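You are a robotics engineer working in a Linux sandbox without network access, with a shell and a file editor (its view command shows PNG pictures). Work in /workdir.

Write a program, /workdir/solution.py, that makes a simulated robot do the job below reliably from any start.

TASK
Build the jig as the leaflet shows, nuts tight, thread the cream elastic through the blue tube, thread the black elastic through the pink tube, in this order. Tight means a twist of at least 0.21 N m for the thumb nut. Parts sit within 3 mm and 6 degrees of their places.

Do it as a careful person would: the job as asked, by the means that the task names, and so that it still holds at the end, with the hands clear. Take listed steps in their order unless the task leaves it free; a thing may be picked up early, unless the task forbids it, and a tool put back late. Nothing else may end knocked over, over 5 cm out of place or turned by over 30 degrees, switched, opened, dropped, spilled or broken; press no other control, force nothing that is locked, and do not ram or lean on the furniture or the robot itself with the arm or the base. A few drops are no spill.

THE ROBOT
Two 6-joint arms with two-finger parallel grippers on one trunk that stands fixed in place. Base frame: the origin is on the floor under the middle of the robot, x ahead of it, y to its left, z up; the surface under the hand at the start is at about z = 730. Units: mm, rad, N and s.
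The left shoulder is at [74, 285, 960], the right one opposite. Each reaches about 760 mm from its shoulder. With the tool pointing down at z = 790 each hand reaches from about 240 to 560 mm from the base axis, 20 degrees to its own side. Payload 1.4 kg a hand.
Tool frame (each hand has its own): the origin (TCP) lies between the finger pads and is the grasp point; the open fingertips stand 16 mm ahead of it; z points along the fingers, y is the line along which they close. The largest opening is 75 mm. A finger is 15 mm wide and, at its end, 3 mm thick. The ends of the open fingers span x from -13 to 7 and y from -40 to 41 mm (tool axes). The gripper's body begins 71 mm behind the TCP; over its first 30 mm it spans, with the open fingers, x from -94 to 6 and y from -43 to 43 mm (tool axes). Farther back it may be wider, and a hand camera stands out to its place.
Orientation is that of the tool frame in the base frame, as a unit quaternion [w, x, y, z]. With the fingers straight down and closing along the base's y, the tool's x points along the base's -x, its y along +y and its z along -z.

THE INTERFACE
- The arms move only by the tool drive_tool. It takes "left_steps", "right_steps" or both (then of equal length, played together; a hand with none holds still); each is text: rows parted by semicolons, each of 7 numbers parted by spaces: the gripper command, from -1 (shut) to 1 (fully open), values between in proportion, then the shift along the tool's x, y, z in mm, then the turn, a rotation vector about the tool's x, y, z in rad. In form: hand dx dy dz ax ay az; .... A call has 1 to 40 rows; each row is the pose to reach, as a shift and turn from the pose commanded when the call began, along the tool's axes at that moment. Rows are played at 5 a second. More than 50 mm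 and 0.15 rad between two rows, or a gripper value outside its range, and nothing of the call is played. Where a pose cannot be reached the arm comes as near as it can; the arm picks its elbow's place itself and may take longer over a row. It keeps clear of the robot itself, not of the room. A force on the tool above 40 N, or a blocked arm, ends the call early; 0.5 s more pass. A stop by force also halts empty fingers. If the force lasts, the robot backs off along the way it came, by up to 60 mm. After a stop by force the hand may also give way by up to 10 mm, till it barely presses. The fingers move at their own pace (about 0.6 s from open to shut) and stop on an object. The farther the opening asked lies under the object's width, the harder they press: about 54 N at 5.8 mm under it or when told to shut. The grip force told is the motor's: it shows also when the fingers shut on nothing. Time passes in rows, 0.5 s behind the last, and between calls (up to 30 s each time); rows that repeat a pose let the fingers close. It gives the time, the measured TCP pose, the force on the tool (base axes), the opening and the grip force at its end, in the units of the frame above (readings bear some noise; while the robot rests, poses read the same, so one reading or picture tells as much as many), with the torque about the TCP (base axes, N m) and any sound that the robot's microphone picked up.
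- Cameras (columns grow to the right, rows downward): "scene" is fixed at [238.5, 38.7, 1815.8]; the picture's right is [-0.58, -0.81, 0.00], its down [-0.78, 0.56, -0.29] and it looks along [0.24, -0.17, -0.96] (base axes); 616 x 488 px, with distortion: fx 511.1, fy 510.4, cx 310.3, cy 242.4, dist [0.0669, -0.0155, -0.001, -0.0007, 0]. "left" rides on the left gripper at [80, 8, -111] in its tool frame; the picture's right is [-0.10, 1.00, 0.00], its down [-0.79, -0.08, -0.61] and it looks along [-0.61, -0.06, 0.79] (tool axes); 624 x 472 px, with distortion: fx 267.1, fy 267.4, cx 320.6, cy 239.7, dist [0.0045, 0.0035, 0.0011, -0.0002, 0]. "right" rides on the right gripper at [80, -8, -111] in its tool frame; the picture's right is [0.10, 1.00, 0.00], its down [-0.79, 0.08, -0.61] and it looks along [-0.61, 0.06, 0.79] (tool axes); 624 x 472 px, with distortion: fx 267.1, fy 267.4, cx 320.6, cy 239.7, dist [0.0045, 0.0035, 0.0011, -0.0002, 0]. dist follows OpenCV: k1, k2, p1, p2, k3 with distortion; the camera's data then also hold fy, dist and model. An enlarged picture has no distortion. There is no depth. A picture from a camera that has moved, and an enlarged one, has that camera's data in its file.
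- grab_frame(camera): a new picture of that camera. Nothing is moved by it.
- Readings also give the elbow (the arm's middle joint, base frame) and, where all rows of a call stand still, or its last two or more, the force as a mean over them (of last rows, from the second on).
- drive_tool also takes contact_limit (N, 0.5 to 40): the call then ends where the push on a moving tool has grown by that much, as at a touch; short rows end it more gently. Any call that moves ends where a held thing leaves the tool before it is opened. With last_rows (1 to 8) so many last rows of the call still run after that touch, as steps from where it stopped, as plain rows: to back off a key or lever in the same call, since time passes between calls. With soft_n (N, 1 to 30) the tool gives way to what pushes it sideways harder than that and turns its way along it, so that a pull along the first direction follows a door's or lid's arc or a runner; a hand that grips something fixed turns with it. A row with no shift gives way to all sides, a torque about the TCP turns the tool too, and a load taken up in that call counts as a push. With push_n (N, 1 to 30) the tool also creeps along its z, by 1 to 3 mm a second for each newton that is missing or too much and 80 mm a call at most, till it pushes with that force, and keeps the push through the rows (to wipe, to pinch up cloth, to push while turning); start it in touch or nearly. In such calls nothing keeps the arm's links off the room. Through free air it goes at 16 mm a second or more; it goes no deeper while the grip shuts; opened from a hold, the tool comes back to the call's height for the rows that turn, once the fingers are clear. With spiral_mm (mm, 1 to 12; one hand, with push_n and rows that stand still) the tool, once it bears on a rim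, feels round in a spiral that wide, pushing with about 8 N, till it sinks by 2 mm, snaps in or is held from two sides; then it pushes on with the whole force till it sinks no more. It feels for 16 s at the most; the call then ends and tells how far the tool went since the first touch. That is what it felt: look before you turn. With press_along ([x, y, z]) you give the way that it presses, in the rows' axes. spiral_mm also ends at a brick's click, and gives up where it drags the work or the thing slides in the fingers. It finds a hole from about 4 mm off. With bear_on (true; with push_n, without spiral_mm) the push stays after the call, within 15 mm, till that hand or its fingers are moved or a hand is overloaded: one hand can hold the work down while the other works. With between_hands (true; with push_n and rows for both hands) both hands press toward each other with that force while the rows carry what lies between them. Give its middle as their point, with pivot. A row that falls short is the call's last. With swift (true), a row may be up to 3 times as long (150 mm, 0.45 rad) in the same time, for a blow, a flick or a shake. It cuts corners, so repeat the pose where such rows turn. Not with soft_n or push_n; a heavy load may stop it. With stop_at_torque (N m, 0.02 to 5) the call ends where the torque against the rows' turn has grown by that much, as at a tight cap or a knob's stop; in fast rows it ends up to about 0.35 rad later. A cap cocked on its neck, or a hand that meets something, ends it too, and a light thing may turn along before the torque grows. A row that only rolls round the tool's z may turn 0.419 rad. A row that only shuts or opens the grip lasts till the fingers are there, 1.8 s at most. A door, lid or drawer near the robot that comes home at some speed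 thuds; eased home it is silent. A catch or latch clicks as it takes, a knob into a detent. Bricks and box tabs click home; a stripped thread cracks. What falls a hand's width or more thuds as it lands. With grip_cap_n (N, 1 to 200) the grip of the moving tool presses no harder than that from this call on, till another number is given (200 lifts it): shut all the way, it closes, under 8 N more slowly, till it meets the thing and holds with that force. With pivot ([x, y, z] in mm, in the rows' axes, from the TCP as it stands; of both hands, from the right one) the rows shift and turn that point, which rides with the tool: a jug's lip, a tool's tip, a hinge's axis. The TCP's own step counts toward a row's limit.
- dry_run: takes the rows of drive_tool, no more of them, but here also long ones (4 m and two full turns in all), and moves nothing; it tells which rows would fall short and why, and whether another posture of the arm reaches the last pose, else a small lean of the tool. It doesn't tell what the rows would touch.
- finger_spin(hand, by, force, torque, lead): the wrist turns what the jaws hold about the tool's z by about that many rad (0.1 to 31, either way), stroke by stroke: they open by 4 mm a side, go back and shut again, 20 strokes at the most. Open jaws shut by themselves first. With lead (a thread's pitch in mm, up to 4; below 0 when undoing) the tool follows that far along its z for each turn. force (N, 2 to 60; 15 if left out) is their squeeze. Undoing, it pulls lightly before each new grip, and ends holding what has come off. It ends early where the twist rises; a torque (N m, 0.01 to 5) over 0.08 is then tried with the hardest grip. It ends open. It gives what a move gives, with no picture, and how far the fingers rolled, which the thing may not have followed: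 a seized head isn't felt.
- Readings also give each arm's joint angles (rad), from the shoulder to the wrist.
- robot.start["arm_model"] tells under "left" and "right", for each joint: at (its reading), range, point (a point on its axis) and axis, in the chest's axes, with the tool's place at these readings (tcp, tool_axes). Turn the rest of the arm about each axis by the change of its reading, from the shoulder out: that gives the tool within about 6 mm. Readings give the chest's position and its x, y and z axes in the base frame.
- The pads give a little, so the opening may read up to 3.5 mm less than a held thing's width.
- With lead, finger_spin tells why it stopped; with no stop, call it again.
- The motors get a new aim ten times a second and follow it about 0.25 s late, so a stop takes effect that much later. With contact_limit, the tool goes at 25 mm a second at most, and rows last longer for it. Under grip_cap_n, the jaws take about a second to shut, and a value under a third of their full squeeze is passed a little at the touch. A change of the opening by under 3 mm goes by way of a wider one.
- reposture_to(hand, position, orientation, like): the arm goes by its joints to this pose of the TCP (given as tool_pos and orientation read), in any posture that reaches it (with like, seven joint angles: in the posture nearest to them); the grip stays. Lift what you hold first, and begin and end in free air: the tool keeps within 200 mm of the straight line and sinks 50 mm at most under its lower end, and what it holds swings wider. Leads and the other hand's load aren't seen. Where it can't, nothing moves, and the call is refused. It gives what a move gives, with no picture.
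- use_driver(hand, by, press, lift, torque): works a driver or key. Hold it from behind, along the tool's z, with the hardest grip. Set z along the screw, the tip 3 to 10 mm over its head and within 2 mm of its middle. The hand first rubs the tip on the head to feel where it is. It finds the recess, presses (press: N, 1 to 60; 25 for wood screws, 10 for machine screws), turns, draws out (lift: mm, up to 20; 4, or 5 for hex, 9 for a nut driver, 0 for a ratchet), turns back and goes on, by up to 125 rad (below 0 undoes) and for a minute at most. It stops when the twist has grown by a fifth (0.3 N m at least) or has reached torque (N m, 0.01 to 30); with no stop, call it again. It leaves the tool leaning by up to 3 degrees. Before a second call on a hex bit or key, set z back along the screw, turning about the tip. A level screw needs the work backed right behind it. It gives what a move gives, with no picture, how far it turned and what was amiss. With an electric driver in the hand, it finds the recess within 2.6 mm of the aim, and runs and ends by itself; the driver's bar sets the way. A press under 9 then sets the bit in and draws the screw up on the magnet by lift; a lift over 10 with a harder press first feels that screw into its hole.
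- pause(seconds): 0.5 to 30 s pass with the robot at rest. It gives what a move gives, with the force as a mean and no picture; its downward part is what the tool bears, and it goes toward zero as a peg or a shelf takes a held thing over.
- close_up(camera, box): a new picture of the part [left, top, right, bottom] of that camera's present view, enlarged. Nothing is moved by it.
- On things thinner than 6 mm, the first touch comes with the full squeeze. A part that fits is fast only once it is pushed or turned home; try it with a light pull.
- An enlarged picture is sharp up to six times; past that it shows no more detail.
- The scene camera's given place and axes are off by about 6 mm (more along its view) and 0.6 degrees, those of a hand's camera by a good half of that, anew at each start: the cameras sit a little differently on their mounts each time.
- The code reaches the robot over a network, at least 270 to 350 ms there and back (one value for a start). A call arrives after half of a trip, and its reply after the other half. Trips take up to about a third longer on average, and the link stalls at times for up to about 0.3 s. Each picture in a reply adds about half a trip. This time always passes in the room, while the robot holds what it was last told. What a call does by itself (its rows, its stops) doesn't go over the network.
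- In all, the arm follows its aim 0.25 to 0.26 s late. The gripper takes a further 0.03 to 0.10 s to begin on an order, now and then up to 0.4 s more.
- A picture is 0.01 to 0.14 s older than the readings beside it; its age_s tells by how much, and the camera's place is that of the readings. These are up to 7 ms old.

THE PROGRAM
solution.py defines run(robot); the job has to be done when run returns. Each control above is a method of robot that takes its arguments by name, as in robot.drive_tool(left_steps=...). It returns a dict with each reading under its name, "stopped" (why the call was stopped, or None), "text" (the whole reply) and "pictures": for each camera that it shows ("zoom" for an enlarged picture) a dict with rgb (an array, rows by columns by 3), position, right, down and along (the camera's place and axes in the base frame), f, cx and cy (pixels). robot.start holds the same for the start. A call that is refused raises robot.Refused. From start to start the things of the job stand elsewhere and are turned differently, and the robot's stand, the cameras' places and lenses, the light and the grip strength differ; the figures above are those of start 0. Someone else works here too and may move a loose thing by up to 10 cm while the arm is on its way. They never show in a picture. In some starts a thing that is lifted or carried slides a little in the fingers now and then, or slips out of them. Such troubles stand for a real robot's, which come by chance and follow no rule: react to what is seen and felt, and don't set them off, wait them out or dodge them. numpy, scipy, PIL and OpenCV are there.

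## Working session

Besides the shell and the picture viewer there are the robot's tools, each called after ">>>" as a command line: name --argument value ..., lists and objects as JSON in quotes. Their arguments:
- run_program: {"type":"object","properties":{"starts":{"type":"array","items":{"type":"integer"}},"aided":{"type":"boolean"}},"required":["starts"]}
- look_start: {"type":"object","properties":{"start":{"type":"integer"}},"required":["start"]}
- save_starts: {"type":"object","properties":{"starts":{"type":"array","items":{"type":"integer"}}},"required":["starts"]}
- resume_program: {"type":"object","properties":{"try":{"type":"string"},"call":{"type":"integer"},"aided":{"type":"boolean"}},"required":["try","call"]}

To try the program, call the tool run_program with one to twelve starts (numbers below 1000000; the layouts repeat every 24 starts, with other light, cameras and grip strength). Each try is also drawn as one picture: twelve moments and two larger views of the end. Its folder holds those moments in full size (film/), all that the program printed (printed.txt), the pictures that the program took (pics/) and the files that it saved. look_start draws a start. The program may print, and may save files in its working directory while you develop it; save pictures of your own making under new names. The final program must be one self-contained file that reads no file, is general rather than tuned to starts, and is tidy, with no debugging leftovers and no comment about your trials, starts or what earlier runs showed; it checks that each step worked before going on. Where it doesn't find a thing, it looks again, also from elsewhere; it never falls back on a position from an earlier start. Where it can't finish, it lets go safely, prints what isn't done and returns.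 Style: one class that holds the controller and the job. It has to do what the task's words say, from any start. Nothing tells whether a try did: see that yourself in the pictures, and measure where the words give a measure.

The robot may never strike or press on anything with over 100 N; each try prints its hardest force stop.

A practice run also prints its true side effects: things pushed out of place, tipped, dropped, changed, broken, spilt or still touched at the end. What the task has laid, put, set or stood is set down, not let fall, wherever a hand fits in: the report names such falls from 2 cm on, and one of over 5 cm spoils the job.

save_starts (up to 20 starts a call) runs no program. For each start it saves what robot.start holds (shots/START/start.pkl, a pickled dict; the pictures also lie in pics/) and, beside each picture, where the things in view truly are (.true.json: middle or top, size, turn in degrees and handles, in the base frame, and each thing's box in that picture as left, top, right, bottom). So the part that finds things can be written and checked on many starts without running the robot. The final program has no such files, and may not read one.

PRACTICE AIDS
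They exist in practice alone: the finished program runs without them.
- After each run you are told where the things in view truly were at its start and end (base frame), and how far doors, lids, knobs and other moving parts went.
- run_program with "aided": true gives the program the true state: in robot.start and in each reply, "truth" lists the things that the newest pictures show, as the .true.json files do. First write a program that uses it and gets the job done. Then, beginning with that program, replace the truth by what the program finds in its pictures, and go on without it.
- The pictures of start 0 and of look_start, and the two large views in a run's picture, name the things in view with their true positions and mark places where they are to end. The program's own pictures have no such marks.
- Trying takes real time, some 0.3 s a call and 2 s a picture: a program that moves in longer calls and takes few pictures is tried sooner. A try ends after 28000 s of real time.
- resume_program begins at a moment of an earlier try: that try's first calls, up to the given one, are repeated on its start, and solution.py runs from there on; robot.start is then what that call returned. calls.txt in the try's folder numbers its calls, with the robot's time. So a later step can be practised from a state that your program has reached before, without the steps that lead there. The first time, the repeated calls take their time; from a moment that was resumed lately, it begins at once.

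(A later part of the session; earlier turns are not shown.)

```bash
cd /workdir; cat dev/calib.py dev/calib_job.py; cat dev/main.py; cat tmp/q6.py; cat tmp/q5.py
```

```text
# ---------------------------------------------------------------- self-calibration

class Calibration:
    """Kalman filter over each arm's joint offsets, sag and camera mount, the jig base's place, and how
    far the left shoulder lies off.

    The base stands level on the table, so every sight of it tells how the camera truly lies.
    """

    FIRST = {"right": 0, "left": 15}
    SPREAD = np.r_[np.radians([1.2, 1.2, 1.2, 3.0, 2.0, 4.0]), np.radians([0.5, 0.5, 0.3]),
                   [3.5] * 3, np.radians([0.35] * 3)]
    PLAY = np.radians([0.15, 0.15, 0.15, 0.25, 0.25, 0.3])
    GATE = 7.0

    def __init__(self, mounts):
        self.given = mounts
        self.x = np.zeros(35)
        self.P = np.diag(np.r_[self.SPREAD, self.SPREAD, 1e3, 1e3, 3.0, 5.0, 5.0] ** 2)

    def offsets(self, hand, q, x=None):
        x = (self.x if x is None else x)[self.FIRST[hand]:]
        hand_arm = np.cos(q[1] + q[2] + q[3] - np.pi / 2) * np.sin(q[4])
        fore_arm = 0.7 * np.cos(q[1] + q[2] - np.pi / 2 - FORE_BEND) + 0.3 * hand_arm
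        return x[:6] + np.r_[0, x[6:9] * [0.9 * np.sin(q[1]) + 0.6 * fore_arm, fore_arm, hand_arm], 0, 0]

    def stand(self, hand, x=None):
        return np.r_[(self.x if x is None else x)[33:], 0] * (hand == "left")

    def tool(self, hand, q, x=None):
        """The true tool pose at these joint readings."""
        return moved(forward(hand, q + self.offsets(hand, q, x)), self.stand(hand, x))

    def readings(self, hand, T):
        """The joint readings at which the tool truly has this pose, or None."""
        q = inverse(hand, moved(T, -self.stand(hand)))
        return None if q is None else q - self.offsets(hand, q - self.offsets(hand, q))

    def mount(self, hand, x=None):
        x = (self.x if x is None else x)[self.FIRST[hand]:]
        return pose(rot(x[12:15]) @ self.given[hand][:3, :3], self.given[hand][:3, 3] + x[9:12])

    def camera(self, hand, q, x=None):
        return self.tool(hand, q, x) @ self.mount(hand, x)

    def base(self, x=None):
        x = self.x if x is None else x
        return pose(rz(x[32]), [x[30], x[31], TABLE])

    def set_base(self, T, spread=30.0):
        self.x[30:33] = T[0, 3], T[1, 3], azimuth(T[:3, 0])
        self.P[30:33, :], self.P[:, 30:33] = 0, 0
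        self.P[30:33, 30:33] = np.diag([spread, spread, spread / 100]) ** 2

    def update(self, hand, misfit, noise, gate):
        """Take in one observation, unless it lies more than gate standard deviations off."""
        x, first = self.x.copy(), self.FIRST[hand]
        for _ in range(3):
            r, J = misfit(x), np.zeros((len(noise), 35))
            for i in [*range(first, first + 15), *range(30, 35)]:
                J[:, i] = (misfit(x + 1e-4 * np.eye(35)[i]) - r) / 1e-4
            spin = J[:, first:first + 6] * self.PLAY
            S = J @ self.P @ J.T + noise + spin @ spin.T
            surprise = r + J @ (self.x - x)
            K = self.P @ J.T @ np.linalg.inv(S)
            x = self.x - K @ surprise
        distance = np.sqrt(surprise @ np.linalg.solve(S, surprise))
        if distance < gate:
            self.x, self.P = x, self.P - K @ S @ K.T
        return distance

    def see_base(self, view, fit):
        seen = inv(view.cam) @ fit.T
        noise = np.linalg.inv(fit.information / 4 + 1e-4 * np.eye(6))
        noise += np.diag([0.3] * 3 + [0.001] * 3) ** 2
        return self.update(
            view.hand, lambda x: untwist(inv(seen) @ inv(self.camera(view.hand, view.joints, x)) @ self.base(x)),
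            noise, self.GATE)

    def see_point(self, hand, in_camera, in_tool, spread):
        return self.update(hand, lambda x: apply(self.mount(hand, x), in_camera) - in_tool,
                           np.eye(3) * spread ** 2, 5.0)

    # ------------------------------------------------------------ getting to know the table

    def face_table(self):
        """Find which way the table lies. The arm that is nearer to the kit's side of it builds the jig."""
        self.frame = pose(rz(table_heading(self.robot.grab_frame(camera="scene")["pictures"]["scene"])))
        self.builder = min(SIDE, key=lambda h: bearing(h, apply(self.frame, [500, -250, TABLE]))[1])

    def scan(self, hand, area, aside=0.0, farther=0.0):
        """Pictures of the whole of that area of the table."""
        self.opening[hand], views = 0.0, []
        for spot in SCAN[area]:
            ahead, far = bearing(hand, apply(self.frame, [*spot, TABLE]))
            reach, tilt = (np.interp(far, (200, 400, 600), v) for v in ((275, 275, 400), (0.25, 0.03, -0.31)))
            posts = [post(hand, aside - SIDE[hand] * ahead, reach + farther, z, tilt) for z in range(995, 900, -15)]
            self.travel(hand, next((T for T in posts if self.leeway(hand, T) > 0.04), posts[-1]))
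            views.append(self.look(hand))
        return views

    def calibrate(self, hand):
        """See the base from many sides."""
        self.opening[hand], seen = 0.0, 0
        for side, tilt, lean, distance in NEAR_SIGHTS if hand == self.builder else FAR_SIGHTS:
            target = self.cal.base()[:3, 3] + 35 * UP
            ahead, points = bearing(hand, target)[0], self.obstacles(hand)
            for aside, up, over, farther in LEEWAYS:
                T = look_pose(hand, target, ahead + SIDE[hand] * np.radians(side + aside),
                              np.radians(max(tilt + up, -62)), distance + farther, SIDE[hand] * (lean + over))
                if self.slack(hand, T) > 0.04 and self.clearance(hand, T, points) > 25:
                    self.travel(hand, T)
                    view = self.look(hand, apply(self.cal.base(), SHAPES["base"].corners), 35 if seen < 3 else 15)
                    if self.base_in(view, 1.0 if seen < 3 else 0.4) is not None:
                        seen += 1
                    elif hand == self.builder and not seen:
                        self.attempt(self.locate_base, [self.look(hand)])
                    break
        if seen < 3:
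            if hand != self.builder:
                self.park(hand)
                self.look_at_base(self.builder)
            raise Trouble("the base wasn't seen often enough")
        self.calibrated[hand] = True

    def find_tips(self, hand):
        """Measure where the fingertips lie in the camera's picture, with bare table behind them."""
        self.opening[hand], choices = 75.0, []
        tips = np.array([(x, y, 15.0) for x in (-8, 20) for y in (-52, -38, -24, 24, 38, 52)])
        posts = (300, 900, 0), (380, 900, 0), (300, 900, 0.3), (380, 900, 0.3), (300, 960, 0.2)
        for outward in np.arange(-0.9, 0.9, 0.12):
            for reach, height, tilt in posts:
                T = post(hand, outward, reach, height, tilt)
                eye, ahead = apply(T, [80, 0, -111]), apply(T, tips)
                behind = [eye + (ahead - eye) * (z - eye[2]) / (ahead[:, 2:] - eye[2]) for z in (TABLE, TABLE + 45)]
                room = min(self.room_at(np.vstack(behind)).min(), self.spare(np.vstack(behind)).min(), 25)
                choices.append((0.02 * gap(T, self.tool(hand))[0] - room, T))
        for _, T in sorted(choices, key=lambda c: c[0])[:5]:
            if self.slack(hand, T) > 0.04 and self.clearance(hand, T, self.obstacles(hand), 75) > 20:
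                self.travel(hand, T, hold=4)
                view = self.look(hand, apply(self.tool(hand), tips), 8)
                point = find_fingertips(view, self.width(hand))
                if point is not None and self.cal.see_point(hand, point, TIP * [1, 0, 1], 0.5) < 5:
                    return

    def take_stock(self, views):
        """List the loose parts that the views show, and map where the table is bare."""
        for view in views:
            self.repose(view)
        self.parts = [p for p in self.parts if p.seat is not None or p in self.held.values()]
        for kind, count in KIT.items():
            ranked, fixed = [], self.things()
            if sum(p.kind == kind for p in self.parts) < count:
                for fit in (fit for view in views for fit in find_loose(view, kind, fixed)):
                    shares = [colour_match(view, kind, fit.T, fixed)[0] for view in views]
                    ranked.append((fit.score + np.nanmean(shares) + 0.2 * fit.cover, fit.T))
            for merit, T in sorted(ranked, key=lambda r: -r[0]):
                apart = all(shape.distance(apply(inv(at), T[:3, 3:].T))[0] > 4 for shape, at in self.things())
                if merit > 0.9 and apart and len(self.of_kind(kind)) < count and self.stranger(kind, T, 34):
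                    self.parts.append(Part(kind, T))
        self.map_table(views, "kit")

    def of_kind(self, kind):
        return [p for p in self.parts if p.kind == kind]

    def stranger(self, kind, T, apart, *skip):
        """Whether no listed part of that kind lies so near to T."""
        return all(gap(p.T, T)[0] > apart for p in self.of_kind(kind) if p not in skip)

    def map_table(self, views, area):
        """Note where that area of the table is bare, and where the leaflet and the wooden rack stand."""
        grid = apply(self.frame, GRID)
        bare, hidden, other, wood = (np.zeros(GRID.shape[:2], bool) for _ in range(4))
        for view in views:
            known = np.zeros(view.own.shape, bool)
            for shape, T in self.things():
                known |= view.silhouette(shape, T, 10)
            uv = view.project(grid)
            inside = view.open_at(uv) & (apply(inv(view.cam), grid)[..., 2] > 50)
            green = view.at(view.colour("table"), uv) > 0.3
            bare |= inside & green
            hidden |= inside & view.at(known, uv)
            other |= inside & ~green & ~view.at(known, uv)
            base = view.silhouette(SHAPES["base"], self.cal.base(), 15)
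            wood |= inside & view.at((view.colour("wood") > 0.5) & ~base, uv)
        self.free[area] = cv2.medianBlur((bare | hidden & ~other).astype(np.uint8), 3) > 0
        if area == "bodkins":
            self.rack = cv2.medianBlur(wood.astype(np.uint8), 3) > 0
        free = (self.free["kit"] | self.free["bodkins"]) & ~self.rack
        self.room = 5 * cv2.distanceTransform(free.astype(np.uint8), cv2.DIST_L2, 5)
        shut = cv2.erode((other & ~bare).astype(np.uint8), np.ones((13, 5), np.uint8), anchor=(2, 0)) > 0
        shut &= (GRID[..., 0] > 620) & (GRID[..., 1] < 240)
        foot = np.array([GRID[column.argmax(), j] for j, column in enumerate(shut.T) if column.any()]).reshape(-1, 3)
        self.fixtures[area] = apply(self.frame, np.vstack([foot + [0.25 * z + 10, 0, z] for z in range(0, 270, 12)]))

    def room_at(self, points):
        """How far the points lie, on the table, from its edge and from all that is no known part."""
        ij = np.rint((apply(inv(self.frame), points)[..., :2] - GRID[0, 0, :2]) / 5).astype(int)
        ij = np.clip(ij, 0, np.array(self.room.shape) - 1)
        return self.room[ij[..., 0], ij[..., 1]]

    def spare(self, points, *skip):
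        """How far the points lie, seen from above, from the known things."""
        cloud = np.vstack([apply(T, shape.cloud[::5]) for shape, T in self.things(*skip)] + [np.zeros((1, 3))])
        return cKDTree(cloud[:, :2]).query(np.asarray(points)[..., :2])[0]

    def locate_base(self, views):
        """Find the base afresh, keeping its front where that is known."""
        for view in sorted(views, key=lambda v: -v.colour("wood")[40:300, 150:474].sum()):
            self.repose(view)
            fit = spot_base(view, self.jig(), azimuth(self.cal.base()[:3, 0]), self.calibrated[view.hand])
            if fit is not None:
                self.cal.set_base(fit.T)
                self.base_known = True
                self.base_in(view)
                return
        raise Trouble("the base wasn't found")

    def overview(self):
        """Look the kit over, each time from other places, and find the base."""
        views = self.scan(self.builder, "kit", *SCAN_SHIFTS[self.rounds % len(SCAN_SHIFTS)])
        self.rounds += 1
        self.locate_base(views)
        return views

    def survey(self):
        """Find the base and the loose parts, and calibrate the building arm."""
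        self.face_table()
        self.park(OTHER[self.builder])
        views = self.overview()
        self.take_stock(views)
        self.calibrate(self.builder)
        self.take_stock(views)
        self.find_tips(self.builder)
        if len(self.parts) < sum(KIT.values()):
            self.recount()

    def read_front(self):
        """Look squarely at an end of the base, to be sure which of them bears the FRONT label."""
        for end in robot_side(self.cal.base()) + np.array([0, np.pi]):
            toward = azimuth(self.cal.base()[:3, 0]) + end
            self.viewpoint(self.builder, self.cal.base()[:3, 3] + 50 * heading(toward) + 25 * UP, 260, toward, 0.65)
            view = self.look(self.builder, apply(self.cal.base(), SHAPES["base"].corners))
            base = self.base_in(view, 0.4)
            front = 0 if base is None else front_evidence(view, base, self.things("base"), 0.5)
            if abs(front) > 0.7:
                self.cal.x[32] += np.pi * (front < 0)
                self.front_known = True
                return

    def recount(self):
        self.take_stock(self.overview())

    # ------------------------------------------------------------ the job as a whole

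    def free_hand(self, hand):
        """Set down what the hand holds, and lift it clear."""
        self.check_hold(hand)
        if self.held[hand] and self.held[hand].kind in self.fed:
            return self.let_go(hand, 26, 50 * UP)
        if self.tool(hand)[2, 3] < TABLE + (160 if self.held[hand] else 130):
            if not self.held[hand] and 3 < self.width(hand) and self.opening[hand] < 1:
                self.fingers(hand, self.width(hand) + 12)
            self.line(hand, moved(self.tool(hand), 45 * UP))
        if self.held[hand]:
            self.put_down(hand)

    def attempt(self, step, *args):
        """Do a step. Where it goes wrong, say why: False."""
        try:
            step(*args)
        except Exception as trouble:
            print(trouble)
            return False
        return True

    def persist(self, step, *args):
        """Do a step; where it goes wrong, tidy up and begin it again. False where that doesn't help."""
        for _ in range(6):
            if self.attempt(step, *args):
                return True
            for hand in SIDE:
                self.attempt(self.free_hand, hand)
        return False

    def work(self):
        """Do the steps in their order, then let go, clear the hands and tell what isn't done."""
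        steps = [("find the parts", self.survey),
                 ("bring the base within reach", self.set_base_right),
                 ("lay in the blue tube", self.lay_tube, -LANE_Y),
                 ("lay in the pink tube", self.lay_tube, LANE_Y),
                 ("slide a pipe into the blue tube", self.slide_pipe, -LANE_Y),
                 ("slide a pipe into the pink tube", self.slide_pipe, LANE_Y),
                 ("fit the first bar", self.fit_bar, STUD_X),
                 ("fit the second bar", self.fit_bar, -STUD_X),
                 ("tighten the first nut", self.screw_nut, STUD_X),
                 ("tighten the second nut", self.screw_nut, -STUD_X),
                 ("thread the cream elastic", self.thread, -LANE_Y),
                 ("thread the black elastic", self.thread, LANE_Y)]
        while steps and self.persist(*steps[0][1:]):
            steps.pop(0)
        for hand in SIDE:
            if self.held[hand]:
                self.attempt(self.touch_down, hand, self.held[hand].T)
                self.attempt(self.let_go, hand, self.width(hand) + 20, 60 * UP)
            self.attempt(self.park, hand)
        print("Not done: " + ", ".join(step[0] for step in steps) + "." if steps else "The jig is built and threaded.")


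def run(robot):
    Job(robot).work()
import sys,re,glob,pickle
sys.path.insert(0,'/workdir/dev'); from mont import mont
exec(open('/workdir/tmp/final_v4.py').read())
np.set_printoptions(precision=1,suppress=True,linewidth=170)
def loadview(d,n):
    s=pickle.load(open('%s/views/%d.pkl'%(d,n),'rb'))
    v=View(dict(rgb=cv2.imdecode(s['png'],1),f=s['f'],cx=s['centre'][0],cy=s['centre'][1]),s['hand'],s['joints'],s['width'],s['mount'],s['cam'],s['table'],s.get('frame',np.eye(4)))
    v.fits,v.truth,v.things=s['fits'],s['truth'],s['things']; return v
def calviews(d,hand='left'):
    out=[];on=False
    for l in open(d+'/log.txt'):
        if ' calibrate '+hand in l: on=True
        elif on and (' find_tips ' in l or ' feed ' in l or ' scan ' in l): break
        m=re.search(r' look \w+ v(\d+)',l)
        if on and m: out.append(int(m.group(1)))
    return out
if __name__=='__main__':
    ims=[]
    for d,k in (('051_start138',4),('051_start162',4),('051_start65',4)):
        d='/workdir/runs/'+d
        for n in calviews(d)[:k]:
            v=loadview(d,n); name,T,sc=max([f for f in v.fits],key=lambda f:f[2]); T=v.cam@T
            im=v.rgb[...,::-1].copy()
            for u in visible_edges(v,SHAPES['base'],T)[1]: cv2.circle(im,tuple((u*16).astype(int)),14,(0,255,255),-1,cv2.LINE_AA,4)
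            cv2.putText(im,'%s v%d %.2f'%(d[-3:],n,sc),(4,462),0,0.9,(255,255,255),2); ims.append(im)
            print(d[-12:],n,'q',np.degrees(v.joints),'score %.2f'%sc)
    mont(ims,4,'/workdir/tmp/m.png',0.62)
import sys; sys.argv=sys.argv[:1]
src=open('/workdir/tmp/q2.py').read().split("ims=[]")[0]; exec(src)
import pickle
st=pickle.load(open('/workdir/shots/138/start.pkl','rb'))
def rd(r,h):
    w,x,y,z=r[h+'_orientation']; return pose(Rotation.from_quat([x,y,z,w]).as_matrix(),r[h+'_tool_pos'])
cal=Calibration({h:inv(rd(st,h))@camera_pose(st['pictures'][h]) for h in SIDE})
tint={}
def view(n,h,w):
    p=pic(F[n]); q=inverse(h,camera_pose(p)@inv(cal.given[h]))
    v=View(p,h,q,w,cal.mount(h),cal.camera(h,q),tint.get(h)); tint.setdefault(h,v.table); return v
def see(n,h,w,doubt,shape,calibrated,reset=True):
    v=view(n,h,w); fit=find_base(v,shape,cal.base(),doubt,[],calibrated)
    if fit.score<0.5: print(n,h,'no fit %.2f'%fit.score); return
    was=cal.x[30:32].copy(); d=cal.see_base(v,fit); d2=None
    if d>5 and reset: cal.set_base(fit.T,10.0); d2=cal.see_base(v,fit)
    print(n,h,'score %.2f'%fit.score,'n',fit.count,'fit',fit.T[:3,3],'tilt',np.degrees(fit.T[:2,2]),'d %.1f'%d,d2,'base',cal.x[30:32],'L',np.degrees(cal.x[15:21]),cal.x[33:])
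cal.set_base(B,30)
for n in (129,130,150,151,153,154,164,165,172,173,128,127): see(n,'right',54,1.0,jig,False)
pickle.dump((cal.x,cal.P),open('/workdir/tmp/cal138.pkl','wb'))
for i,n in enumerate(range(131,139)): see(n,'left',0,1.0 if i<3 else 0.4,jig,False)
for n in (150,151,152): see(n,'right',54,0.3,jig,True)
for n in (155,156,166,167,174,175):
    v=view(n,'left',22); fit=find_base(v,jig,cal.base(),1.0,[],False); print(n,'left sees base at',fit.T[:3,3],'%.2f'%fit.score)
```

```bash
cd /workdir; grep -n "def find_base" -A45 dev/detect.py; grep -n "class Fit" -A30 dev/vision.py; grep -n "^def " dev/vision.py; for s in 138 162 65; do grep -n "surprise left" runs/051_start$s/log.txt | head -20; echo; done
```

```text
157:class Fit:
158-    """A shape's pose from its edges. score: share of the visible edge samples that were matched."""
159-
160-    def __init__(self, T, score=0.0, count=0, cover=0.0, information=None):
161-        self.T, self.score, self.count, self.cover, self.information = T, score, count, cover, information
162-
163-
164-def visible_edges(view, shape, T, others=()):
165-    """Edge samples (shape's frame), their pixels and outward normals, which are outline, share seen."""
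166-    local = inv(view.cam) @ T
167-    eye = inv(local)[:3, 3]
168-    lines = shape.lines[~shape.hides(shape.lines[:, :3], eye, 0.3)]
169-    outline = shape.outline(eye)
170-    if len(shape.hulls) > 1:
171-        outline = outline[(np.abs(outline[:, 5]) > 0.5) | (outline[:, 2] > STUD_TOP - 2)]
172-        outline = outline[~shape.hides(outline[:, :3], eye, 0.5)]
173-    edges = np.vstack([lines, outline])
174-    near = apply(local, edges[:, :3])
175-    uv = view.pixels(near)
176-    along = view.pixels(apply(local, edges[:, :3] + edges[:, 3:] * 0.1)) - uv
177-    length = np.linalg.norm(along, axis=1)
178-    normal = along[:, ::-1] * [1, -1] / np.maximum(length, 1e-9)[:, None]
179-    is_outline = np.arange(len(edges)) >= len(lines)
180-    usable = length * near[:, 2] > 0.02 * view.f
181-    if len(shape.hulls) == 1 and len(lines):
182-        inside = (uv[is_outline] * normal[is_outline]).sum(1) - uv[~is_outline] @ normal[is_outline].T
183-        usable[~is_outline] &= inside.min(1) * near[~is_outline, 2] > 0.6 * view.f
184-    seen = usable & view.open_at(uv) & (near[:, 2] > 20)
185-    for other, place in others:
186-        back = inv(place)
187-        seen &= ~other.hides(apply(back @ T, edges[:, :3]), apply(back, view.cam[:3, 3]), -0.7)
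5:def ramp(x, lo, hi):
9:def twist(d):
13:def untwist(T):
17:def camera_pose(picture):
164:def visible_edges(view, shape, T, others=()):
191:def refine(views, shape, T, sigma, reach, others=()):
232:def best_shift(view, shape, T, reach, others=(), keep_height=False):
251:def find_base(view, shape, guess, doubt, others=(), calibrated=False):
1113:1052.1 #441      surprise left 4.01 [373.9 -198.4 755.7|z -0.03 0.10 0.99] base [ 365.  -180.2]
1117:1058.7 #443      surprise left 8.73 [382.8 -183.9 723.1|z -0.02 -0.07 1.00] base [ 365.  -180.2]
1121:1065.4 #445      surprise left 7.99 [371.0 -179.2 710.5|z 0.00 -0.06 1.00] base [ 365.  -180.2]
1125:1070.5 #447      surprise left 10.18 [365.9 -192.9 699.7|z 0.05 -0.00 1.00] base [ 365.  -180.2]
1132:1087.3 #451      surprise left 10.87 [364.8 -183.4 695.8|z 0.07 -0.05 1.00] base [ 365.  -180.2]
1136:1092.9 #453      surprise left 6.82 [353.6 -192.6 687.6|z 0.10 -0.04 0.99] base [ 369.1 -191.8]
1140:1098.3 #455      surprise left 6.47 [368.4 -196.9 717.7|z 0.04 -0.04 1.00] base [ 369.3 -192.3]

1102:1017.9 #420      surprise left 2.90 [365.8 -210.3 718.9|z 0.01 0.05 1.00] base [ 352.9 -193. ]
1106:1024.6 #422      surprise left 8.66 [356.3 -184.7 748.5|z -0.02 -0.03 1.00] base [ 352.9 -193. ]
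1110:1032.4 #424      surprise left 7.08 [354.8 -191.5 745.6|z -0.01 -0.03 1.00] base [ 352.9 -193. ]
1114:1039.5 #426      surprise left 5.43 [356.5 -196.7 728.2|z 0.03 -0.04 1.00] base [ 353.1 -193.8]
1118:1044.5 #428      surprise left 4.58 [344.6 -190.0 737.5|z 0.01 -0.01 1.00] base [ 353.6 -195. ]
1122:1053.3 #430      surprise left 4.02 [346.3 -187.2 726.5|z 0.00 -0.02 1.00] base [ 353.  -193.4]
1126:1058.6 #432      surprise left 2.95 [358.2 -190.9 721.0|z -0.00 0.00 1.00] base [ 353.7 -195.4]
1130:1061.6 #434      surprise left 2.56 [356.9 -196.3 727.6|z -0.01 0.02 1.00] base [ 353.9 -195.7]

1157:1066.2 #446      surprise left 1.47 [437.0 -159.4 739.9|z -0.05 0.03 1.00] base [ 430.5 -138.2]
1161:1070.5 #448      surprise left 1.45 [431.1 -135.2 733.3|z -0.00 -0.00 1.00] base [ 430.2 -137.4]
1165:1077.1 #450      surprise left 6.94 [429.1 -147.7 722.6|z 0.00 0.04 1.00] base [ 429.6 -136. ]
1169:1084.4 #452      surprise left 3.82 [428.8 -129.6 729.8|z 0.01 -0.01 1.00] base [ 429.9 -136.6]
1173:1090.0 #454      surprise left 4.76 [424.2 -128.5 721.8|z 0.01 -0.04 1.00] base [ 430.5 -138. ]
1177:1096.5 #456      surprise left 2.65 [427.1 -139.7 726.4|z -0.00 -0.01 1.00] base [ 430.4 -137.9]
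1181:1103.3 #458      surprise left 2.56 [428.4 -132.9 723.4|z 0.01 -0.02 1.00] base [ 430.3 -137.6]
1185:1106.2 #460      surprise left 1.43 [427.9 -137.8 727.0|z 0.00 -0.01 1.00] base [ 430.3 -137.7]
```

```bash
cd /workdir; sed -n 188,291p dev/vision.py; cat dev/consts.py; ls runs/051_start138 | head -30; ls runs/051_start138/views | wc -l; grep -n "def \|pickle" dev/trace.py
```

```text
    return edges[seen, :3], uv[seen], normal[seen], is_outline[seen], seen.sum() / max(usable.sum(), 1)


def refine(views, shape, T, sigma, reach, others=()):
    """Fit the pose, within sigma (mm and rad, the shape's axes) of T; reach (mm) bounds the edge search."""
    start, prior, swell = T, 1 / np.square([*sigma, 0.3]), 0.0
    fit = Fit(T)
    for stage in range(7):
        span = reach * 0.62 ** stage
        matched, count, cover = [], 0, 0.0
        for view in views:
            P, uv, normal, is_outline, seen = visible_edges(view, shape, T, others)
            if len(P) < 6:
                continue
            scale = view.f / np.median(apply(inv(view.cam) @ T, P)[:, 2])
            loose = np.where(is_outline & (shape.colour in ("blue", "pink")), max(1.2 * scale, 1.0), 0.0)
            pixels = max(span * scale, 2.5 * view.soft)
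            offset, found = view.edges_near(view.log, uv, normal, pixels, 0.016)
            if shape.colour and is_outline.any():
                offset[is_outline], found[is_outline] = view.edges_near(
                    view.colour(shape.colour), uv[is_outline], normal[is_outline], pixels + 2 * loose.max(), 0.05)
            noise = np.maximum(max(0.7 * view.soft, 0.2 * scale), loose)
            matched.append((view, P[found], (uv + offset[:, None] * normal)[found], normal[found], noise[found],
                            np.maximum(noise[found], pixels / 4), scale * is_outline[found]))
            count, cover = count + len(P), max(cover, seen)
        if not matched:
            return Fit(T)
        for _ in range(3):
            H, g, hits = np.diag(prior), prior * [*untwist(inv(start) @ T), swell], 0
            for view, P, target, normal, noise, width, outward in matched:
                local = inv(view.cam) @ T
                X = apply(local, P)
                r = ((view.pixels(X) - target) * normal).sum(1) + swell * outward
                pull = np.column_stack([normal, -(normal * X[:, :2]).sum(1) / X[:, 2]]) * view.f / X[:, 2:]
                pull = pull @ local[:3, :3]
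                J = np.column_stack([pull, np.cross(P, pull), outward])
                w = 1 / (1 + (r / width) ** 2) ** 2 / (4 * noise ** 2)
                H, g, hits = H + (J.T * w) @ J, g + J.T @ (w * r), hits + (np.abs(r) < 1.5 * noise).sum()
            step = -np.linalg.solve(H, g)
            T, swell = T @ twist(step[:6]), swell + step[6]
        fit = Fit(T, hits / count, count, cover, (H - np.diag(prior) - np.outer(H[6], H[6]) / H[6, 6])[:6, :6])
    return fit


def best_shift(view, shape, T, reach, others=(), keep_height=False):
    """Slide the shape over the picture by up to reach (mm) to where edges agree best: merit, pose."""
    P, uv, normal, _, _ = visible_edges(view, shape, T, others)
    if len(P) < 6:
        return 0.0, T
    middle = apply(T, P.mean(0))
    depth = apply(inv(view.cam), middle)[2]
    n = int(min(reach * view.f / depth, 120)) + 1
    field = np.pad(view.field(), n)
    total = np.zeros((2 * n + 1,) * 2, np.complex64)
    weights = ((normal[:, 0] - 1j * normal[:, 1]) ** 2).astype(np.complex64)
    for (u, v), w in zip(np.rint(uv).astype(int), weights):
        total += w * field[v:v + 2 * n + 1, u:u + 2 * n + 1]
    v, u = np.unravel_index(total.real.argmax(), total.shape)
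    goal = view.project(middle) + [u - n, v - n]
    spot = view.on_level(goal, middle[2]) if keep_height else view.cam[:3, 3] + depth * view.rays(goal)
    return total.real.max() / len(P), moved(T, spot - middle)


def find_base(view, shape, guess, doubt, others=(), calibrated=False):
    """The pose of the base, with what it carries, in this view; doubt (0 to 3) tells how rough the guess is.

    A calibrated camera knows the table's height and tilt, so then only the place on it is sought.
    The bars' edges help in the search, but a bar may be turned on its stud, so the base's own count first.
    """
    loose = [10, 10, 2, 0.008, 0.008, 0.06] if calibrated else [15] * 3 + [0.06] * 3

    def by_own_edges(T, reach):
        riders = [(rider, T @ inv(back)) for rider, back in shape.riders]
        fit = refine([view], SHAPES["base"], T, [3, 3, 3] + [0.008] * 3, reach, [*others, *riders])
        return fit if fit.count > 28 else Fit(T)

    def close_in(model, T):
        for reach in (8, 4, 2):
            fit = refine([view], model, moved(T, (TABLE - T[2, 3]) * UP) if calibrated and reach > 4 else T,
                         loose, reach, others)
            T = fit.T
        if shape.riders and fit.score > 0.3:
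            own = by_own_edges(T, 2.5)
            if own.score > fit.score:
                return own
        return fit if fit.count >= 40 else Fit(guess)

    if doubt < 0.1:
        fit = by_own_edges(guess, 4)
        if fit.score > 0.7:
            return fit
    best = close_in(shape, guess) if calibrated else Fit(guess)
    toward, n = guess[:3, 3] - view.cam[:3, 3], int(doubt ** 2 + 0.7)
    for model in [shape, shape.bare][:1 + (len(shape.lines) > len(shape.bare.lines))]:
        if best.score < 0.68:
            tries = [best_shift(view, model, pose(guess[:3, :3] @ rz(turn), guess[:3, 3] + far * toward),
                                12 + 35 * doubt, others, calibrated)
                     for turn in 0.06 * np.arange(-n, n + 1)
                     for far in ((0,) if calibrated else (0, -0.04, 0.04, -0.08, 0.08) if n else (0, -0.03, 0.03))]
            for _, T in sorted(tries, key=lambda t: -t[0])[:5]:
                best = max(best, close_in(model, T), key=lambda f: f.score - 0.05 * calibrated * (f is not best))
                if best.score > 0.7:
                    break
    return best


KIT = {"blue": 1, "pink": 1, "pipe": 2, "bar": 2, "nut": 2}
NAMES = {"blue": "blue tube", "pink": "pink tube", "pipe": "guide pipe", "bar": "clamp bar", "nut": "thumb nut",
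         "red": "cream elastic's bodkin", "yellow": "black elastic's bodkin"}
BODKINS = ("red", "yellow")
TUBES, THREADS = {-LANE_Y: "blue", LANE_Y: "pink"}, {-LANE_Y: "red", LANE_Y: "yellow"}
GRIPPED = {"blue": 44, "pink": 44, "pipe": 25, "bar": 12, "nut": 16, "red": 4.5, "yellow": 4.5}
# Spots, in the table's axes, that a hand looks at to see the kit's side of the table, or the bodkins' side.
SCAN = {"kit": [(420, -475), (600, -560), (650, -180), (420, -125)], "bodkins": [(460, 300), (635, 125), (400, 40)]}
SCAN_SHIFTS = ((0, 0), (-0.13, 0), (0.13, 25), (-0.13, -25), (0.13, -25), (-0.13, 25))
# Places that the base is seen from, by the building arm and by the other: side and tilt (degrees), lean, distance.
NEAR_SIGHTS = [(180, -45, 0, 320), (100, -10, -0.45, 300), (100, 25, -0.35, 300), (180, -22, 0, 300),
               (260, -10, 0.45, 300), (260, 25, 0.35, 300)]
FAR_SIGHTS = [(140, -22, -0.35, 300), (100, -35, -0.35, 300), (240, -10, 0.7, 300), (200, -58, 0.35, 310),
              (240, -58, 0.1, 320), (120, -20, -0.7, 460), (240, -50, 0.7, 520), (235, -58, 0.7, 440)]
LEEWAYS = sorted(np.mgrid[-20:21:20, -30:21:10, -0.4:0.41:0.2, -40:121:40].reshape(4, -1).T,
                 key=lambda v: np.linalg.norm(v / [25, 12, 0.4, 50]))
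# A pipe's way into its tube, leg by leg: the x that its front has to pass, then three ways to get there, as stops of
# the front (x, height over the axis, pitch). The last leg lifts the fingertips toward the top of the near rail.
PIPE_LEGS = [(-45, [], [], []), (-18, [(-24, -0.5), (-12, 0)], [(-12, 0)], [(-12, 0)]),
             (26.5, [(0, 3, 0.02), (14, 6, 0.03), (31, 7, 0.03)],
              [(20, 8, 0.02), (20, 11, 0.02), (32, 11, 0.02)], [(20, 12, 0.02), (20, 15, 0.02), (33, 15, 0.02)])]
BAR_TURNS = (-0.12, 0.12, -0.25, 0.25, -0.4, 0.4)
# How far from the jig's middle the arm has to reach to draw a bodkin out in one pull, and in two.
LONG_PULL, SHORT_PULL = 270, 115
DRAWN = 175  # from the jig's middle to that of a bodkin that has drawn its elastic through
TUBE_LEAN = 0.22
TIGHT = 0.33  # N m as read, which holds up to 0.1 N m of the wrist's own friction
# How far a fitted part may be off its seat: spread of the fit, and shifts along its own z to begin from.
SEAT_SEARCH = {"blue": ([1.5, 1.5, 2, 0.03, 0.03, 1e-3], (0,)), "pink": ([1.5, 1.5, 2, 0.03, 0.03, 1e-3], (0,)),
               "pipe": ([0.8, 0.8, 2, 0.01, 0.01, 1e-3], (0, 3, -3, -6, -9, -12, -15)),
               "bar": ([0.8, 0.8, 1.5, 0.02, 0.02, 0.1], (0, -3, -7, -12, -18)),
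               "nut": ([0.3, 0.3, 1.2, 0.005, 0.005, 1e-3], (0, 2.5, 5, 7.5))}
calls.pkl
calls.txt
film
film.png
log.txt
pics
printed.txt
solution.py
state_122.pkl
state_124.pkl
state_157.pkl
state_178.pkl
state_209.pkl
state_211.pkl
state_24.pkl
state_315.pkl
state_317.pkl
state_438.pkl
state_52.pkl
state_68.pkl
state_89.pkl
state_91.pkl
views
304
4:import weakref, gc, resource, pickle, sys, time, os, traceback, functools
9:def brief(v):
22:def say(*a):
30:    def __init__(self, robot):
33:    def __getattr__(self, name):
34:        def call(**kw):
38:                with open("calls.pkl", "ab") as f: pickle.dump((name, kw, {k: v for k, v in r.items() if k not in ("pictures", "truth")}, DEV["stack"][-1:]), f)
51:def traced(name, fn):
53:    def inner(self, *a, **k):
90:def refine(views, shape, T, *a, **k):
97:def checkpoint(job, name):
105:    pickle.dump(state, open("state_%d.pkl" % (DEV["calls"] + DEV.get("first", 0)), "wb"))
109:def restore(robot, path):
110:    job = Job.__new__(Job); state = pickle.load(open(path, "rb")); job.__dict__.update(state)
127:def dump_view(v):
130:        pickle.dump(dict(png=cv2.imencode(".png", v.rgb)[1], f=v.f, centre=v.centre, hand=v.hand, joints=v.joints, cam=getattr(v, "cam0", v.cam), mount=v.mount, table=v.table, frame=v.frame, width=v.width, truth=v.truth, things=v.things,
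137:def dump():
147:def run(robot):
```

```bash
cd /workdir; grep -n "calibrate\|base_in\|look_at_base" dev/*.py | grep -v "^dev/\(script\|trace\|e[0-9]\)"; grep -n "def look_at_base" -A22 dev/*.py; sed -n 1,110p dev/thread.py
```

```text
dev/build.py:31:        base = self.base_in(view, 0.05)
dev/build.py:33:            self.look_at_base(hand)
dev/build.py:72:            base = self.base_in(view, 0.05)
dev/build.py:74:                view, base = self.look_at_base(self.builder)
dev/build.py:183:        base = self.base_in(self.look(hand, apply(base, SHAPES["base"].corners)), 0.05)
dev/build.py:341:            base = self.base_in(self.look(hand, apply(self.cal.base(), SHAPES["base"].corners), 0), 0.05)
dev/calib_job.py:20:    def calibrate(self, hand):
dev/calib_job.py:32:                    if self.base_in(view, 1.0 if seen < 3 else 0.4) is not None:
dev/calib_job.py:40:                self.look_at_base(self.builder)
dev/calib_job.py:42:        self.calibrated[hand] = True
dev/calib_job.py:129:            fit = spot_base(view, self.jig(), azimuth(self.cal.base()[:3, 0]), self.calibrated[view.hand])
dev/calib_job.py:133:                self.base_in(view)
dev/calib_job.py:145:        """Find the base and the loose parts, and calibrate the building arm."""
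dev/calib_job.py:150:        self.calibrate(self.builder)
dev/calib_job.py:162:            base = self.base_in(view, 0.4)
dev/detect.py:140:def spot_base(view, shape, yaw, calibrated):
dev/detect.py:151:                    tries.append(best_shift(view, shape.bare, T, 20 if tubes else 35, (), calibrated))
dev/detect.py:154:        best = max(best, find_base(view, shape, T, 1.0, (), calibrated), key=lambda f: f.score)
dev/job.py:14:        self.calibrated = {h: False for h in SIDE}
dev/job.py:288:    def base_in(self, view, doubt=0.0):
dev/job.py:292:        fit = find_base(view, self.jig(), self.cal.base(), doubt, others + self.loads(), self.calibrated[view.hand])
dev/job.py:297:        if view.hand != self.builder and not self.calibrated[view.hand]:
dev/pick.py:371:    def look_at_base(self, hand):
dev/pick.py:373:        for distance, margin, doubt in ((290, 30, 1.0), (380, 120, 3.0 if self.calibrated[hand] else 1.0)):
dev/pick.py:376:            base = self.base_in(view, doubt)
dev/pick.py:410:        base = self.base_in(self.look(hand, apply(now, SHAPES["base"].corners)), 0.3)
dev/pick.py:457:                self.look_at_base(self.builder)
dev/thread.py:182:        base = self.base_in(view, 0.3)
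dev/thread.py:184:            self.look_at_base(hand)
dev/thread.py:328:        if not self.calibrated[other]:
dev/thread.py:330:            self.calibrate(other)
dev/vision.py:251:def find_base(view, shape, guess, doubt, others=(), calibrated=False):
dev/vision.py:254:    A calibrated camera knows the table's height and tilt, so then only the place on it is sought.
dev/vision.py:257:    loose = [10, 10, 2, 0.008, 0.008, 0.06] if calibrated else [15] * 3 + [0.06] * 3
dev/vision.py:266:            fit = refine([view], model, moved(T, (TABLE - T[2, 3]) * UP) if calibrated and reach > 4 else T,
dev/vision.py:279:    best = close_in(shape, guess) if calibrated else Fit(guess)
dev/vision.py:284:                                12 + 35 * doubt, others, calibrated)
dev/vision.py:286:                     for far in ((0,) if calibrated else (0, -0.04, 0.04, -0.08, 0.08) if n else (0, -0.03, 0.03))]
dev/vision.py:288:                best = max(best, close_in(model, T), key=lambda f: f.score - 0.05 * calibrated * (f is not best))
dev/pick.py:371:    def look_at_base(self, hand):
dev/pick.py-372-        """Measure the base again; where it isn't found, look for it all over the table."""
dev/pick.py-373-        for distance, margin, doubt in ((290, 30, 1.0), (380, 120, 3.0 if self.calibrated[hand] else 1.0)):
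dev/pick.py-374-            self.viewpoint(hand, self.cal.base()[:3, 3] + 35 * UP, distance)
dev/pick.py-375-            view = self.look(hand, apply(self.cal.base(), SHAPES["base"].corners), margin)
dev/pick.py-376-            base = self.base_in(view, doubt)
dev/pick.py-377-            if base is not None:
dev/pick.py-378-                return view, base
dev/pick.py-379-        self.overview()
dev/pick.py-380-        raise Trouble("the base wasn't where it had been")
dev/pick.py-381-
dev/pick.py-382-    def drag(self, site):
dev/pick.py-383-        """Slide the base toward the site, by a rail or, where that is out of reach, by a stud."""
dev/pick.py-384-        hand, now = self.builder, self.cal.base()
dev/pick.py-385-        points, best = self.obstacles(hand, "base"), (0.0, None)
dev/pick.py-386-        holds = [(side, 46.5, 38.0) for side in (-np.pi / 2, np.pi / 2)]
dev/pick.py-387-        holds += [(side, 61.0, 30.0) for side in np.arange(12) * np.pi / 6]
dev/pick.py-388-        for side, depth, opening in holds:
dev/pick.py-389-            way = drag_path(now, site if depth < 50 else pose(now[:3, :3], now[:3, 3] * 0.4 + site[:3, 3] * 0.6))
dev/pick.py-390-            for x in (-STUD_X, STUD_X):
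dev/pick.py-391-                for tilt in (-25, -10, -40):
dev/pick.py-392-                    R = hand_frame(side, np.radians(tilt))
dev/pick.py-393-                    grip = pose(R, [x, 0, 0] - R @ [0, 0, 10] * [1, 1, 0])

    # ------------------------------------------------------------ taking a bodkin

    def spot_bodkin(self, hand, kind, area):
        """Look that area of the table over for a bodkin. Gives it as a part, roughly placed."""
        for attempt in range(3):
            views, found = self.scan(hand, area, *SCAN_SHIFTS[attempt]), []
            for view in views:
                spots = view.on_level(np.argwhere(view.own >= 0)[:, ::-1], TABLE + 5).reshape(*view.own.shape, 3)
                region = view.within(spots, (220, 720), (-670, 370))
                streak = find_streak(view, kind, region, view.cam[2, 3] - TABLE + 30)
                if streak is not None:
                    tip, rear = sorted(view.on_level(streak[0], TABLE + 5), key=lambda p: p @ self.frame[:3, 1])
                    T = pose(rz(azimuth(tip - rear)), (tip + rear) / 2)
                    found.append((abs(np.linalg.norm(tip - rear) - 150), T))
            short, T = min(found, key=lambda f: f[0], default=(np.inf, None))
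            if short < (25, 60, 110)[attempt]:
                self.parts = [p for p in self.parts if p.kind != kind] + [Part(kind, T)]
                self.map_table(views, area)
                return self.parts[-1]
        raise Trouble("the " + NAMES[kind] + " wasn't found")

    def blank_nuts(self, view, frame):
        for nut in self.of_kind("nut"):
            view.own |= view.silhouette(nut.shape, inv(frame) @ nut.T, 4)

    def streak_of(self, view, part, T, leeway, frame=np.eye(4)):
        """The bodkin's streak near T, in a view that is posed in that frame."""
        if part.kind == "yellow":
            self.blank_nuts(view, frame)
        depths = apply(inv(view.cam) @ T, [[75, 0, 0], [-75, 0, 0]])[:, 2]
        return find_streak(view, part.kind, view.silhouette(part.shape, T, leeway), np.maximum(depths, 80))

    def measure_bodkin(self, hand, part):
        """Fix a lying bodkin's pose from aside and from above. Gives the last view, or None."""
        sightings, ahead, others = [], 0.5, self.things(part)
        for steep in (0.7, 1.35):
            sides = [azimuth(part.T[:3, 0]) + s * np.pi / 2 for s in (-1, 1)]
            toward = min(sides, key=lambda a: heading(a) @ heading(bearing(hand, part.T[:3, 3])[0]))
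            self.viewpoint(hand, apply(part.T, [[-75, 0, 0], [75, 0, 0]]), 230, toward, steep)
            view = self.look(hand, apply(part.T, part.shape.corners), 45)
            streak = self.streak_of(view, part, part.T, 45)
            if streak is None:
                return None
            sightings.append((view, streak[0]))
            part.T, misfit = fit_bodkin(sightings, part.T, [30, 30, 8, 0.1, 0.4], 0, others, 1.5)
            ahead += tip_ahead(view, part.kind, part.T, streak)
            say("bodkin", part.T, np.degrees([azimuth(part.T[:3, 0]), part.T[2, 0]]), "misfit", misfit, "slimmer", ahead)
        low = -75 * np.sign(part.T[2, 0])
        heights = apply(part.T, [[low, 0, 0], [-low, 0, 0]])[:, 2] - TABLE
        if heights[0] < 8.5:
            flat = heights[1] < 10.5
            T = pose(rz(azimuth(part.T[:3, 0])), part.T[:3, 3]) if flat else part.T
            T = moved(T, (TABLE + 2.5 - apply(T, [low, 0, 0])[2]) * UP)
            part.T = fit_bodkin(sightings, T, [30, 30, 0.01, 1e-4 if flat else 0.1, 0.4], low, others, 1.5)[0]
        if ahead < 0:
            part.T = part.T @ pose(rz(np.pi))
        return view if misfit < 4 else None

    def bodkin_grasp(self, hand, part, view, places, tilts, turns=(0.0,)):
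        """The best way to pinch the bodkin with the fingertips' corners, at one of these places along it and
        with the camera toward its rear, turned by one of turns: tool pose and opening, or None."""
        T, points, ranked = part.T, self.obstacles(hand, part), []
        pitch, wood, bare = np.arcsin(T[2, 0]), view.colour("wood"), view.colour("table")
        for place, place_cost in places:
            touch = apply(T, [place, 0, 0])
            touch[2] = max(TABLE - 1.5, touch[2] - 8.5)
            for turn in turns:
                skew = abs(wrap(turn, np.pi))
                for opening in np.array([26, 17]) + 25 * skew:
                    for tilt in tilts:
                        R = hand_frame(azimuth(T[:3, 0]) + np.pi + turn,
                                       np.clip(tilt - pitch * np.cos(turn), -0.85, 0.3))
                        G = pose(R, touch - R @ [7 * (tilt < -0.1), 0, 16])
                        reach = min(self.slack(hand, moved(G, z * UP)) for z in (0, 45))
                        if reach < 0.06:
                            continue
                        feet = np.array([touch + x * heading(azimuth(R[:, 0])) + s * y * R[:, 1]
                                         for x in np.arange(-13, 12, 3.0) for s in (-1, 1)
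                                         for y in np.arange(opening / 2 - 2, opening / 2 + 9, 2.0)])
                        uv = view.project(np.column_stack([feet[:, :2], np.full(len(feet), TABLE + 8)]))
                        blocked = (view.at(wood, uv) > 0.5).mean() * (touch[2] < TABLE + 14)
                        cost = place_cost + 100 * blocked + 12 * (view.at(bare, uv) < 0.3).mean() + 4 * skew
                        if blocked < 0.05:
                            cost += (opening < 20) - 20 * min(reach, self.leeway(hand, G), 0.25)
                            ranked.append((cost, G, opening))
        for _, G, opening in sorted(ranked, key=lambda r: r[0]):
            if min(self.clearance(hand, moved(G, z * UP), points, opening, TABLE - 20) for z in (0, 20, 40)) > 4:
                return G, opening
        return None

    def pinch(self, hand, part, grasp):
        """Take the bodkin up, once a look from over the grasp shows it still there. Out of a pipe it is drawn back."""
        G, self.opening[hand] = grasp
        before = part.T
        self.travel(hand, moved(G, 42 * UP), hold=3)
        view = self.look(hand, apply(part.T, part.shape.corners), 15)
        streak = self.streak_of(view, part, part.T, 14)
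        if streak is None:
            return False
        part.T, misfit = fit_bodkin([(view, streak[0])], part.T, [3, 6, 0.5, 0.002, 0.05], -75, self.things(part), 1.5)
        say("pinch", untwist(inv(before) @ part.T) * [1, 1, 1, 57, 57, 57], "misfit", misfit)
        if misfit > 5 or gap(before, part.T)[0] > 12:
            return False
        G = pose(G[:3, :3], np.r_[apply(part.T @ inv(before), G[:3, 3])[:2], G[2, 3]])
        tips = [apply(inv(self.lane(y)) @ part.T, [75, 0, 0]) for y in (-LANE_Y, LANE_Y)]
        depth = max(tip[0] + 58 if np.hypot(*tip[1:]) < 18 else 0 for tip in tips)
        return self.close_on(hand, part, G, -depth * part.T[:3, 0] if depth > 0 else 30 * UP)

    def handy_spot(self, hand, part):
```

```bash
cd /workdir; sed -n 95,135p dev/trace.py; sed -n 318,345p dev/thread.py; diff <(cat tmp/final_v4.py) <(cd dev; cat kin.py shapes.py vision.py detect.py calib.py consts.py arm.py plan.py job.py calib_job.py pick.py build.py thread.py main.py | grep -v "^ *say(") | head -80; nproc; ls -d runs/0{37,40,42,51}_start* | wc -l
```

```text
def checkpoint(job, name):
    state = {k: v for k, v in job.__dict__.items() if k not in ("robot", "reply") and not callable(v)}
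    for p in job.parts: p.shape = None
    parts = list(job.parts)
    state["parts"] = [dict(p.__dict__) for p in parts]
    for p in job.parts: p.shape = SHAPES[p.kind]
    state["cal"] = job.cal.__dict__; state["held"] = {h: None for h in SIDE}
    state["reply"] = {k: v for k, v in job.reply.items() if k != "pictures"}
    pickle.dump(state, open("state_%d.pkl" % (DEV["calls"] + DEV.get("first", 0)), "wb"))
    say("CHECKPOINT", name, DEV["calls"] + DEV.get("first", 0), "MB", resource.getrusage(0).ru_maxrss // 1024)


def restore(robot, path):
    job = Job.__new__(Job); state = pickle.load(open(path, "rb")); job.__dict__.update(state)
    job.__dict__.setdefault("calibrated", {"right": True, "left": False})
    job.robot = robot; job.cal = Calibration.__new__(Calibration); job.cal.__dict__.update(state["cal"])
    if len(job.cal.x) == 33:
        job.cal.x = np.r_[job.cal.x, 0, 0]; job.cal.P = np.pad(job.cal.P, (0, 2)); job.cal.P[33, 33] = job.cal.P[34, 34] = 25
        job.free = {"right": job.room > 0, "left": np.zeros(job.room.shape, bool)}; job.fixtures = {"right": job.fixtures, "left": np.zeros((0, 3))}; job.fed = set()
    job.parts = []; job.__dict__.setdefault("fed", set()); job.__dict__.setdefault("front_known", True); job.__dict__.setdefault("laid", []); job.__dict__.setdefault("rack", np.zeros(GRID.shape[:2], bool))
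    for d in state["parts"]:
        p = Part(d["kind"], d["T"]); p.__dict__.update(d); p.shape = SHAPES[p.kind]; job.parts.append(p)
    if "frame" not in job.__dict__:
        job.frame, job.builder, job.pull = np.eye(4), "right", LONG_PULL
        job.free = {"kit": job.free["right"], "bodkins": job.free["left"]}; job.fixtures = {"kit": job.fixtures["right"], "bodkins": job.fixtures["left"]}
    job.__dict__.setdefault("margin", 0.15)
    DEV["first"] = int(path.split("_")[-1][:-4])
    return job


def dump_view(v):
    if hasattr(v, "things"):
        os.makedirs("views", exist_ok=True)
        pickle.dump(dict(png=cv2.imencode(".png", v.rgb)[1], f=v.f, centre=v.centre, hand=v.hand, joints=v.joints, cam=getattr(v, "cam0", v.cam), mount=v.mount, table=v.table, frame=v.frame, width=v.width, truth=v.truth, things=v.things,
                         fits=[(k, T, f.score) for k, T, f in v.fits]), open("views/%d.pkl" % v.n, "wb"))


View.__del__ = dump_view

            if self.close_on(hand, part, L @ grip, 2 * UP):
                way = self.pull_way(hand, y, seen, self.in_hand[hand])
                self.follow(hand, [L @ T @ inv(self.in_hand[hand]) for T in way], touching=True, hold=3)
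                self.check_hold(hand)
                self.let_go(hand, 26, 60 * UP)
        raise Trouble("the " + NAMES[part.kind] + " couldn't be drawn through")

    def thread(self, y):
        """Thread the elastic that belongs there through the lane at y, and see that it hangs out of both ends."""
        hand, other, kind = self.builder, OTHER[self.builder], THREADS[y]
        if not self.calibrated[other]:
            self.park(hand)
            self.calibrate(other)
            if other == "left":
                self.find_tips(other)
        if kind not in self.fed:
            self.feed(kind, y)
        self.park(other)
        self.draw(self.of_kind(kind)[0], y)
        mouths = [pose(rz(turn), 44 * heading(turn) - 2 * UP) for turn in (0, np.pi)]
        for steep in (1.3, 1.0, 0.7):
            view = self.lane_view(hand, y, [[-130, 0, -58], [130, 0, -58]], steep)
            self.blank_nuts(view, self.lane(y))
            say("strands", *[strand_across(view, kind, T, range(16, 46, 4), 0.65)[-3] for T in mouths])
            mouths = [T for T in mouths if strand_across(view, kind, T, range(16, 46, 4), 0.65)[-3] < 0.35]
            if not mouths:
                return
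        raise Trouble("the elastic isn't seen at both ends of its pipe")
937a938
>     GATE = 7.0
1001c1002
<             noise, 7.0)
---
>             noise, self.GATE)
1460c1461,1462
<         """Take in a sight of the base. Gives its pose as this view has it, or None."""
---
>         """Take in a sight of the base. Gives its pose as this view has it, or None.
>         A sight that is far off tells that the base has moved, unless it comes from the arm that is less known."""
1465,1466c1467,1471
<         seen = inv(view.cam) @ fit.T
<         if self.cal.see_base(view, fit) > 5:
---
>         seen, surprise = inv(view.cam) @ fit.T, self.cal.see_base(view, fit)
>         if view.hand != self.builder and not self.calibrated[view.hand]:
>             if surprise >= Calibration.GATE:
>                 return None
>         elif surprise > 5:
2731c2736,2737
<         """Push the aimed bodkin along the pipe. Where it catches, it is drawn back: False."""
---
>         """Push the aimed bodkin along the pipe, past the middle and on as far as the fingers stay clear.
>         Where it catches, it is drawn back: False."""
2735,2736c2741,2742
<         way = [L @ pose(None, [x, 0, -1.5]) @ inv(self.in_hand[hand]) for x in np.arange(start, 12, 2.0)]
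<         way = [G for G in way if hand_distance(apply(inv(G), points), self.width(hand)).min() > 2]
---
>         way = [(x, L @ pose(None, [x, 0, -1.5]) @ inv(self.in_hand[hand])) for x in np.arange(start, 12, 2.0)]
>         way = [G for x, G in way if x < 4 or hand_distance(apply(inv(G), points), self.width(hand)).min() > 2]
2
46
```

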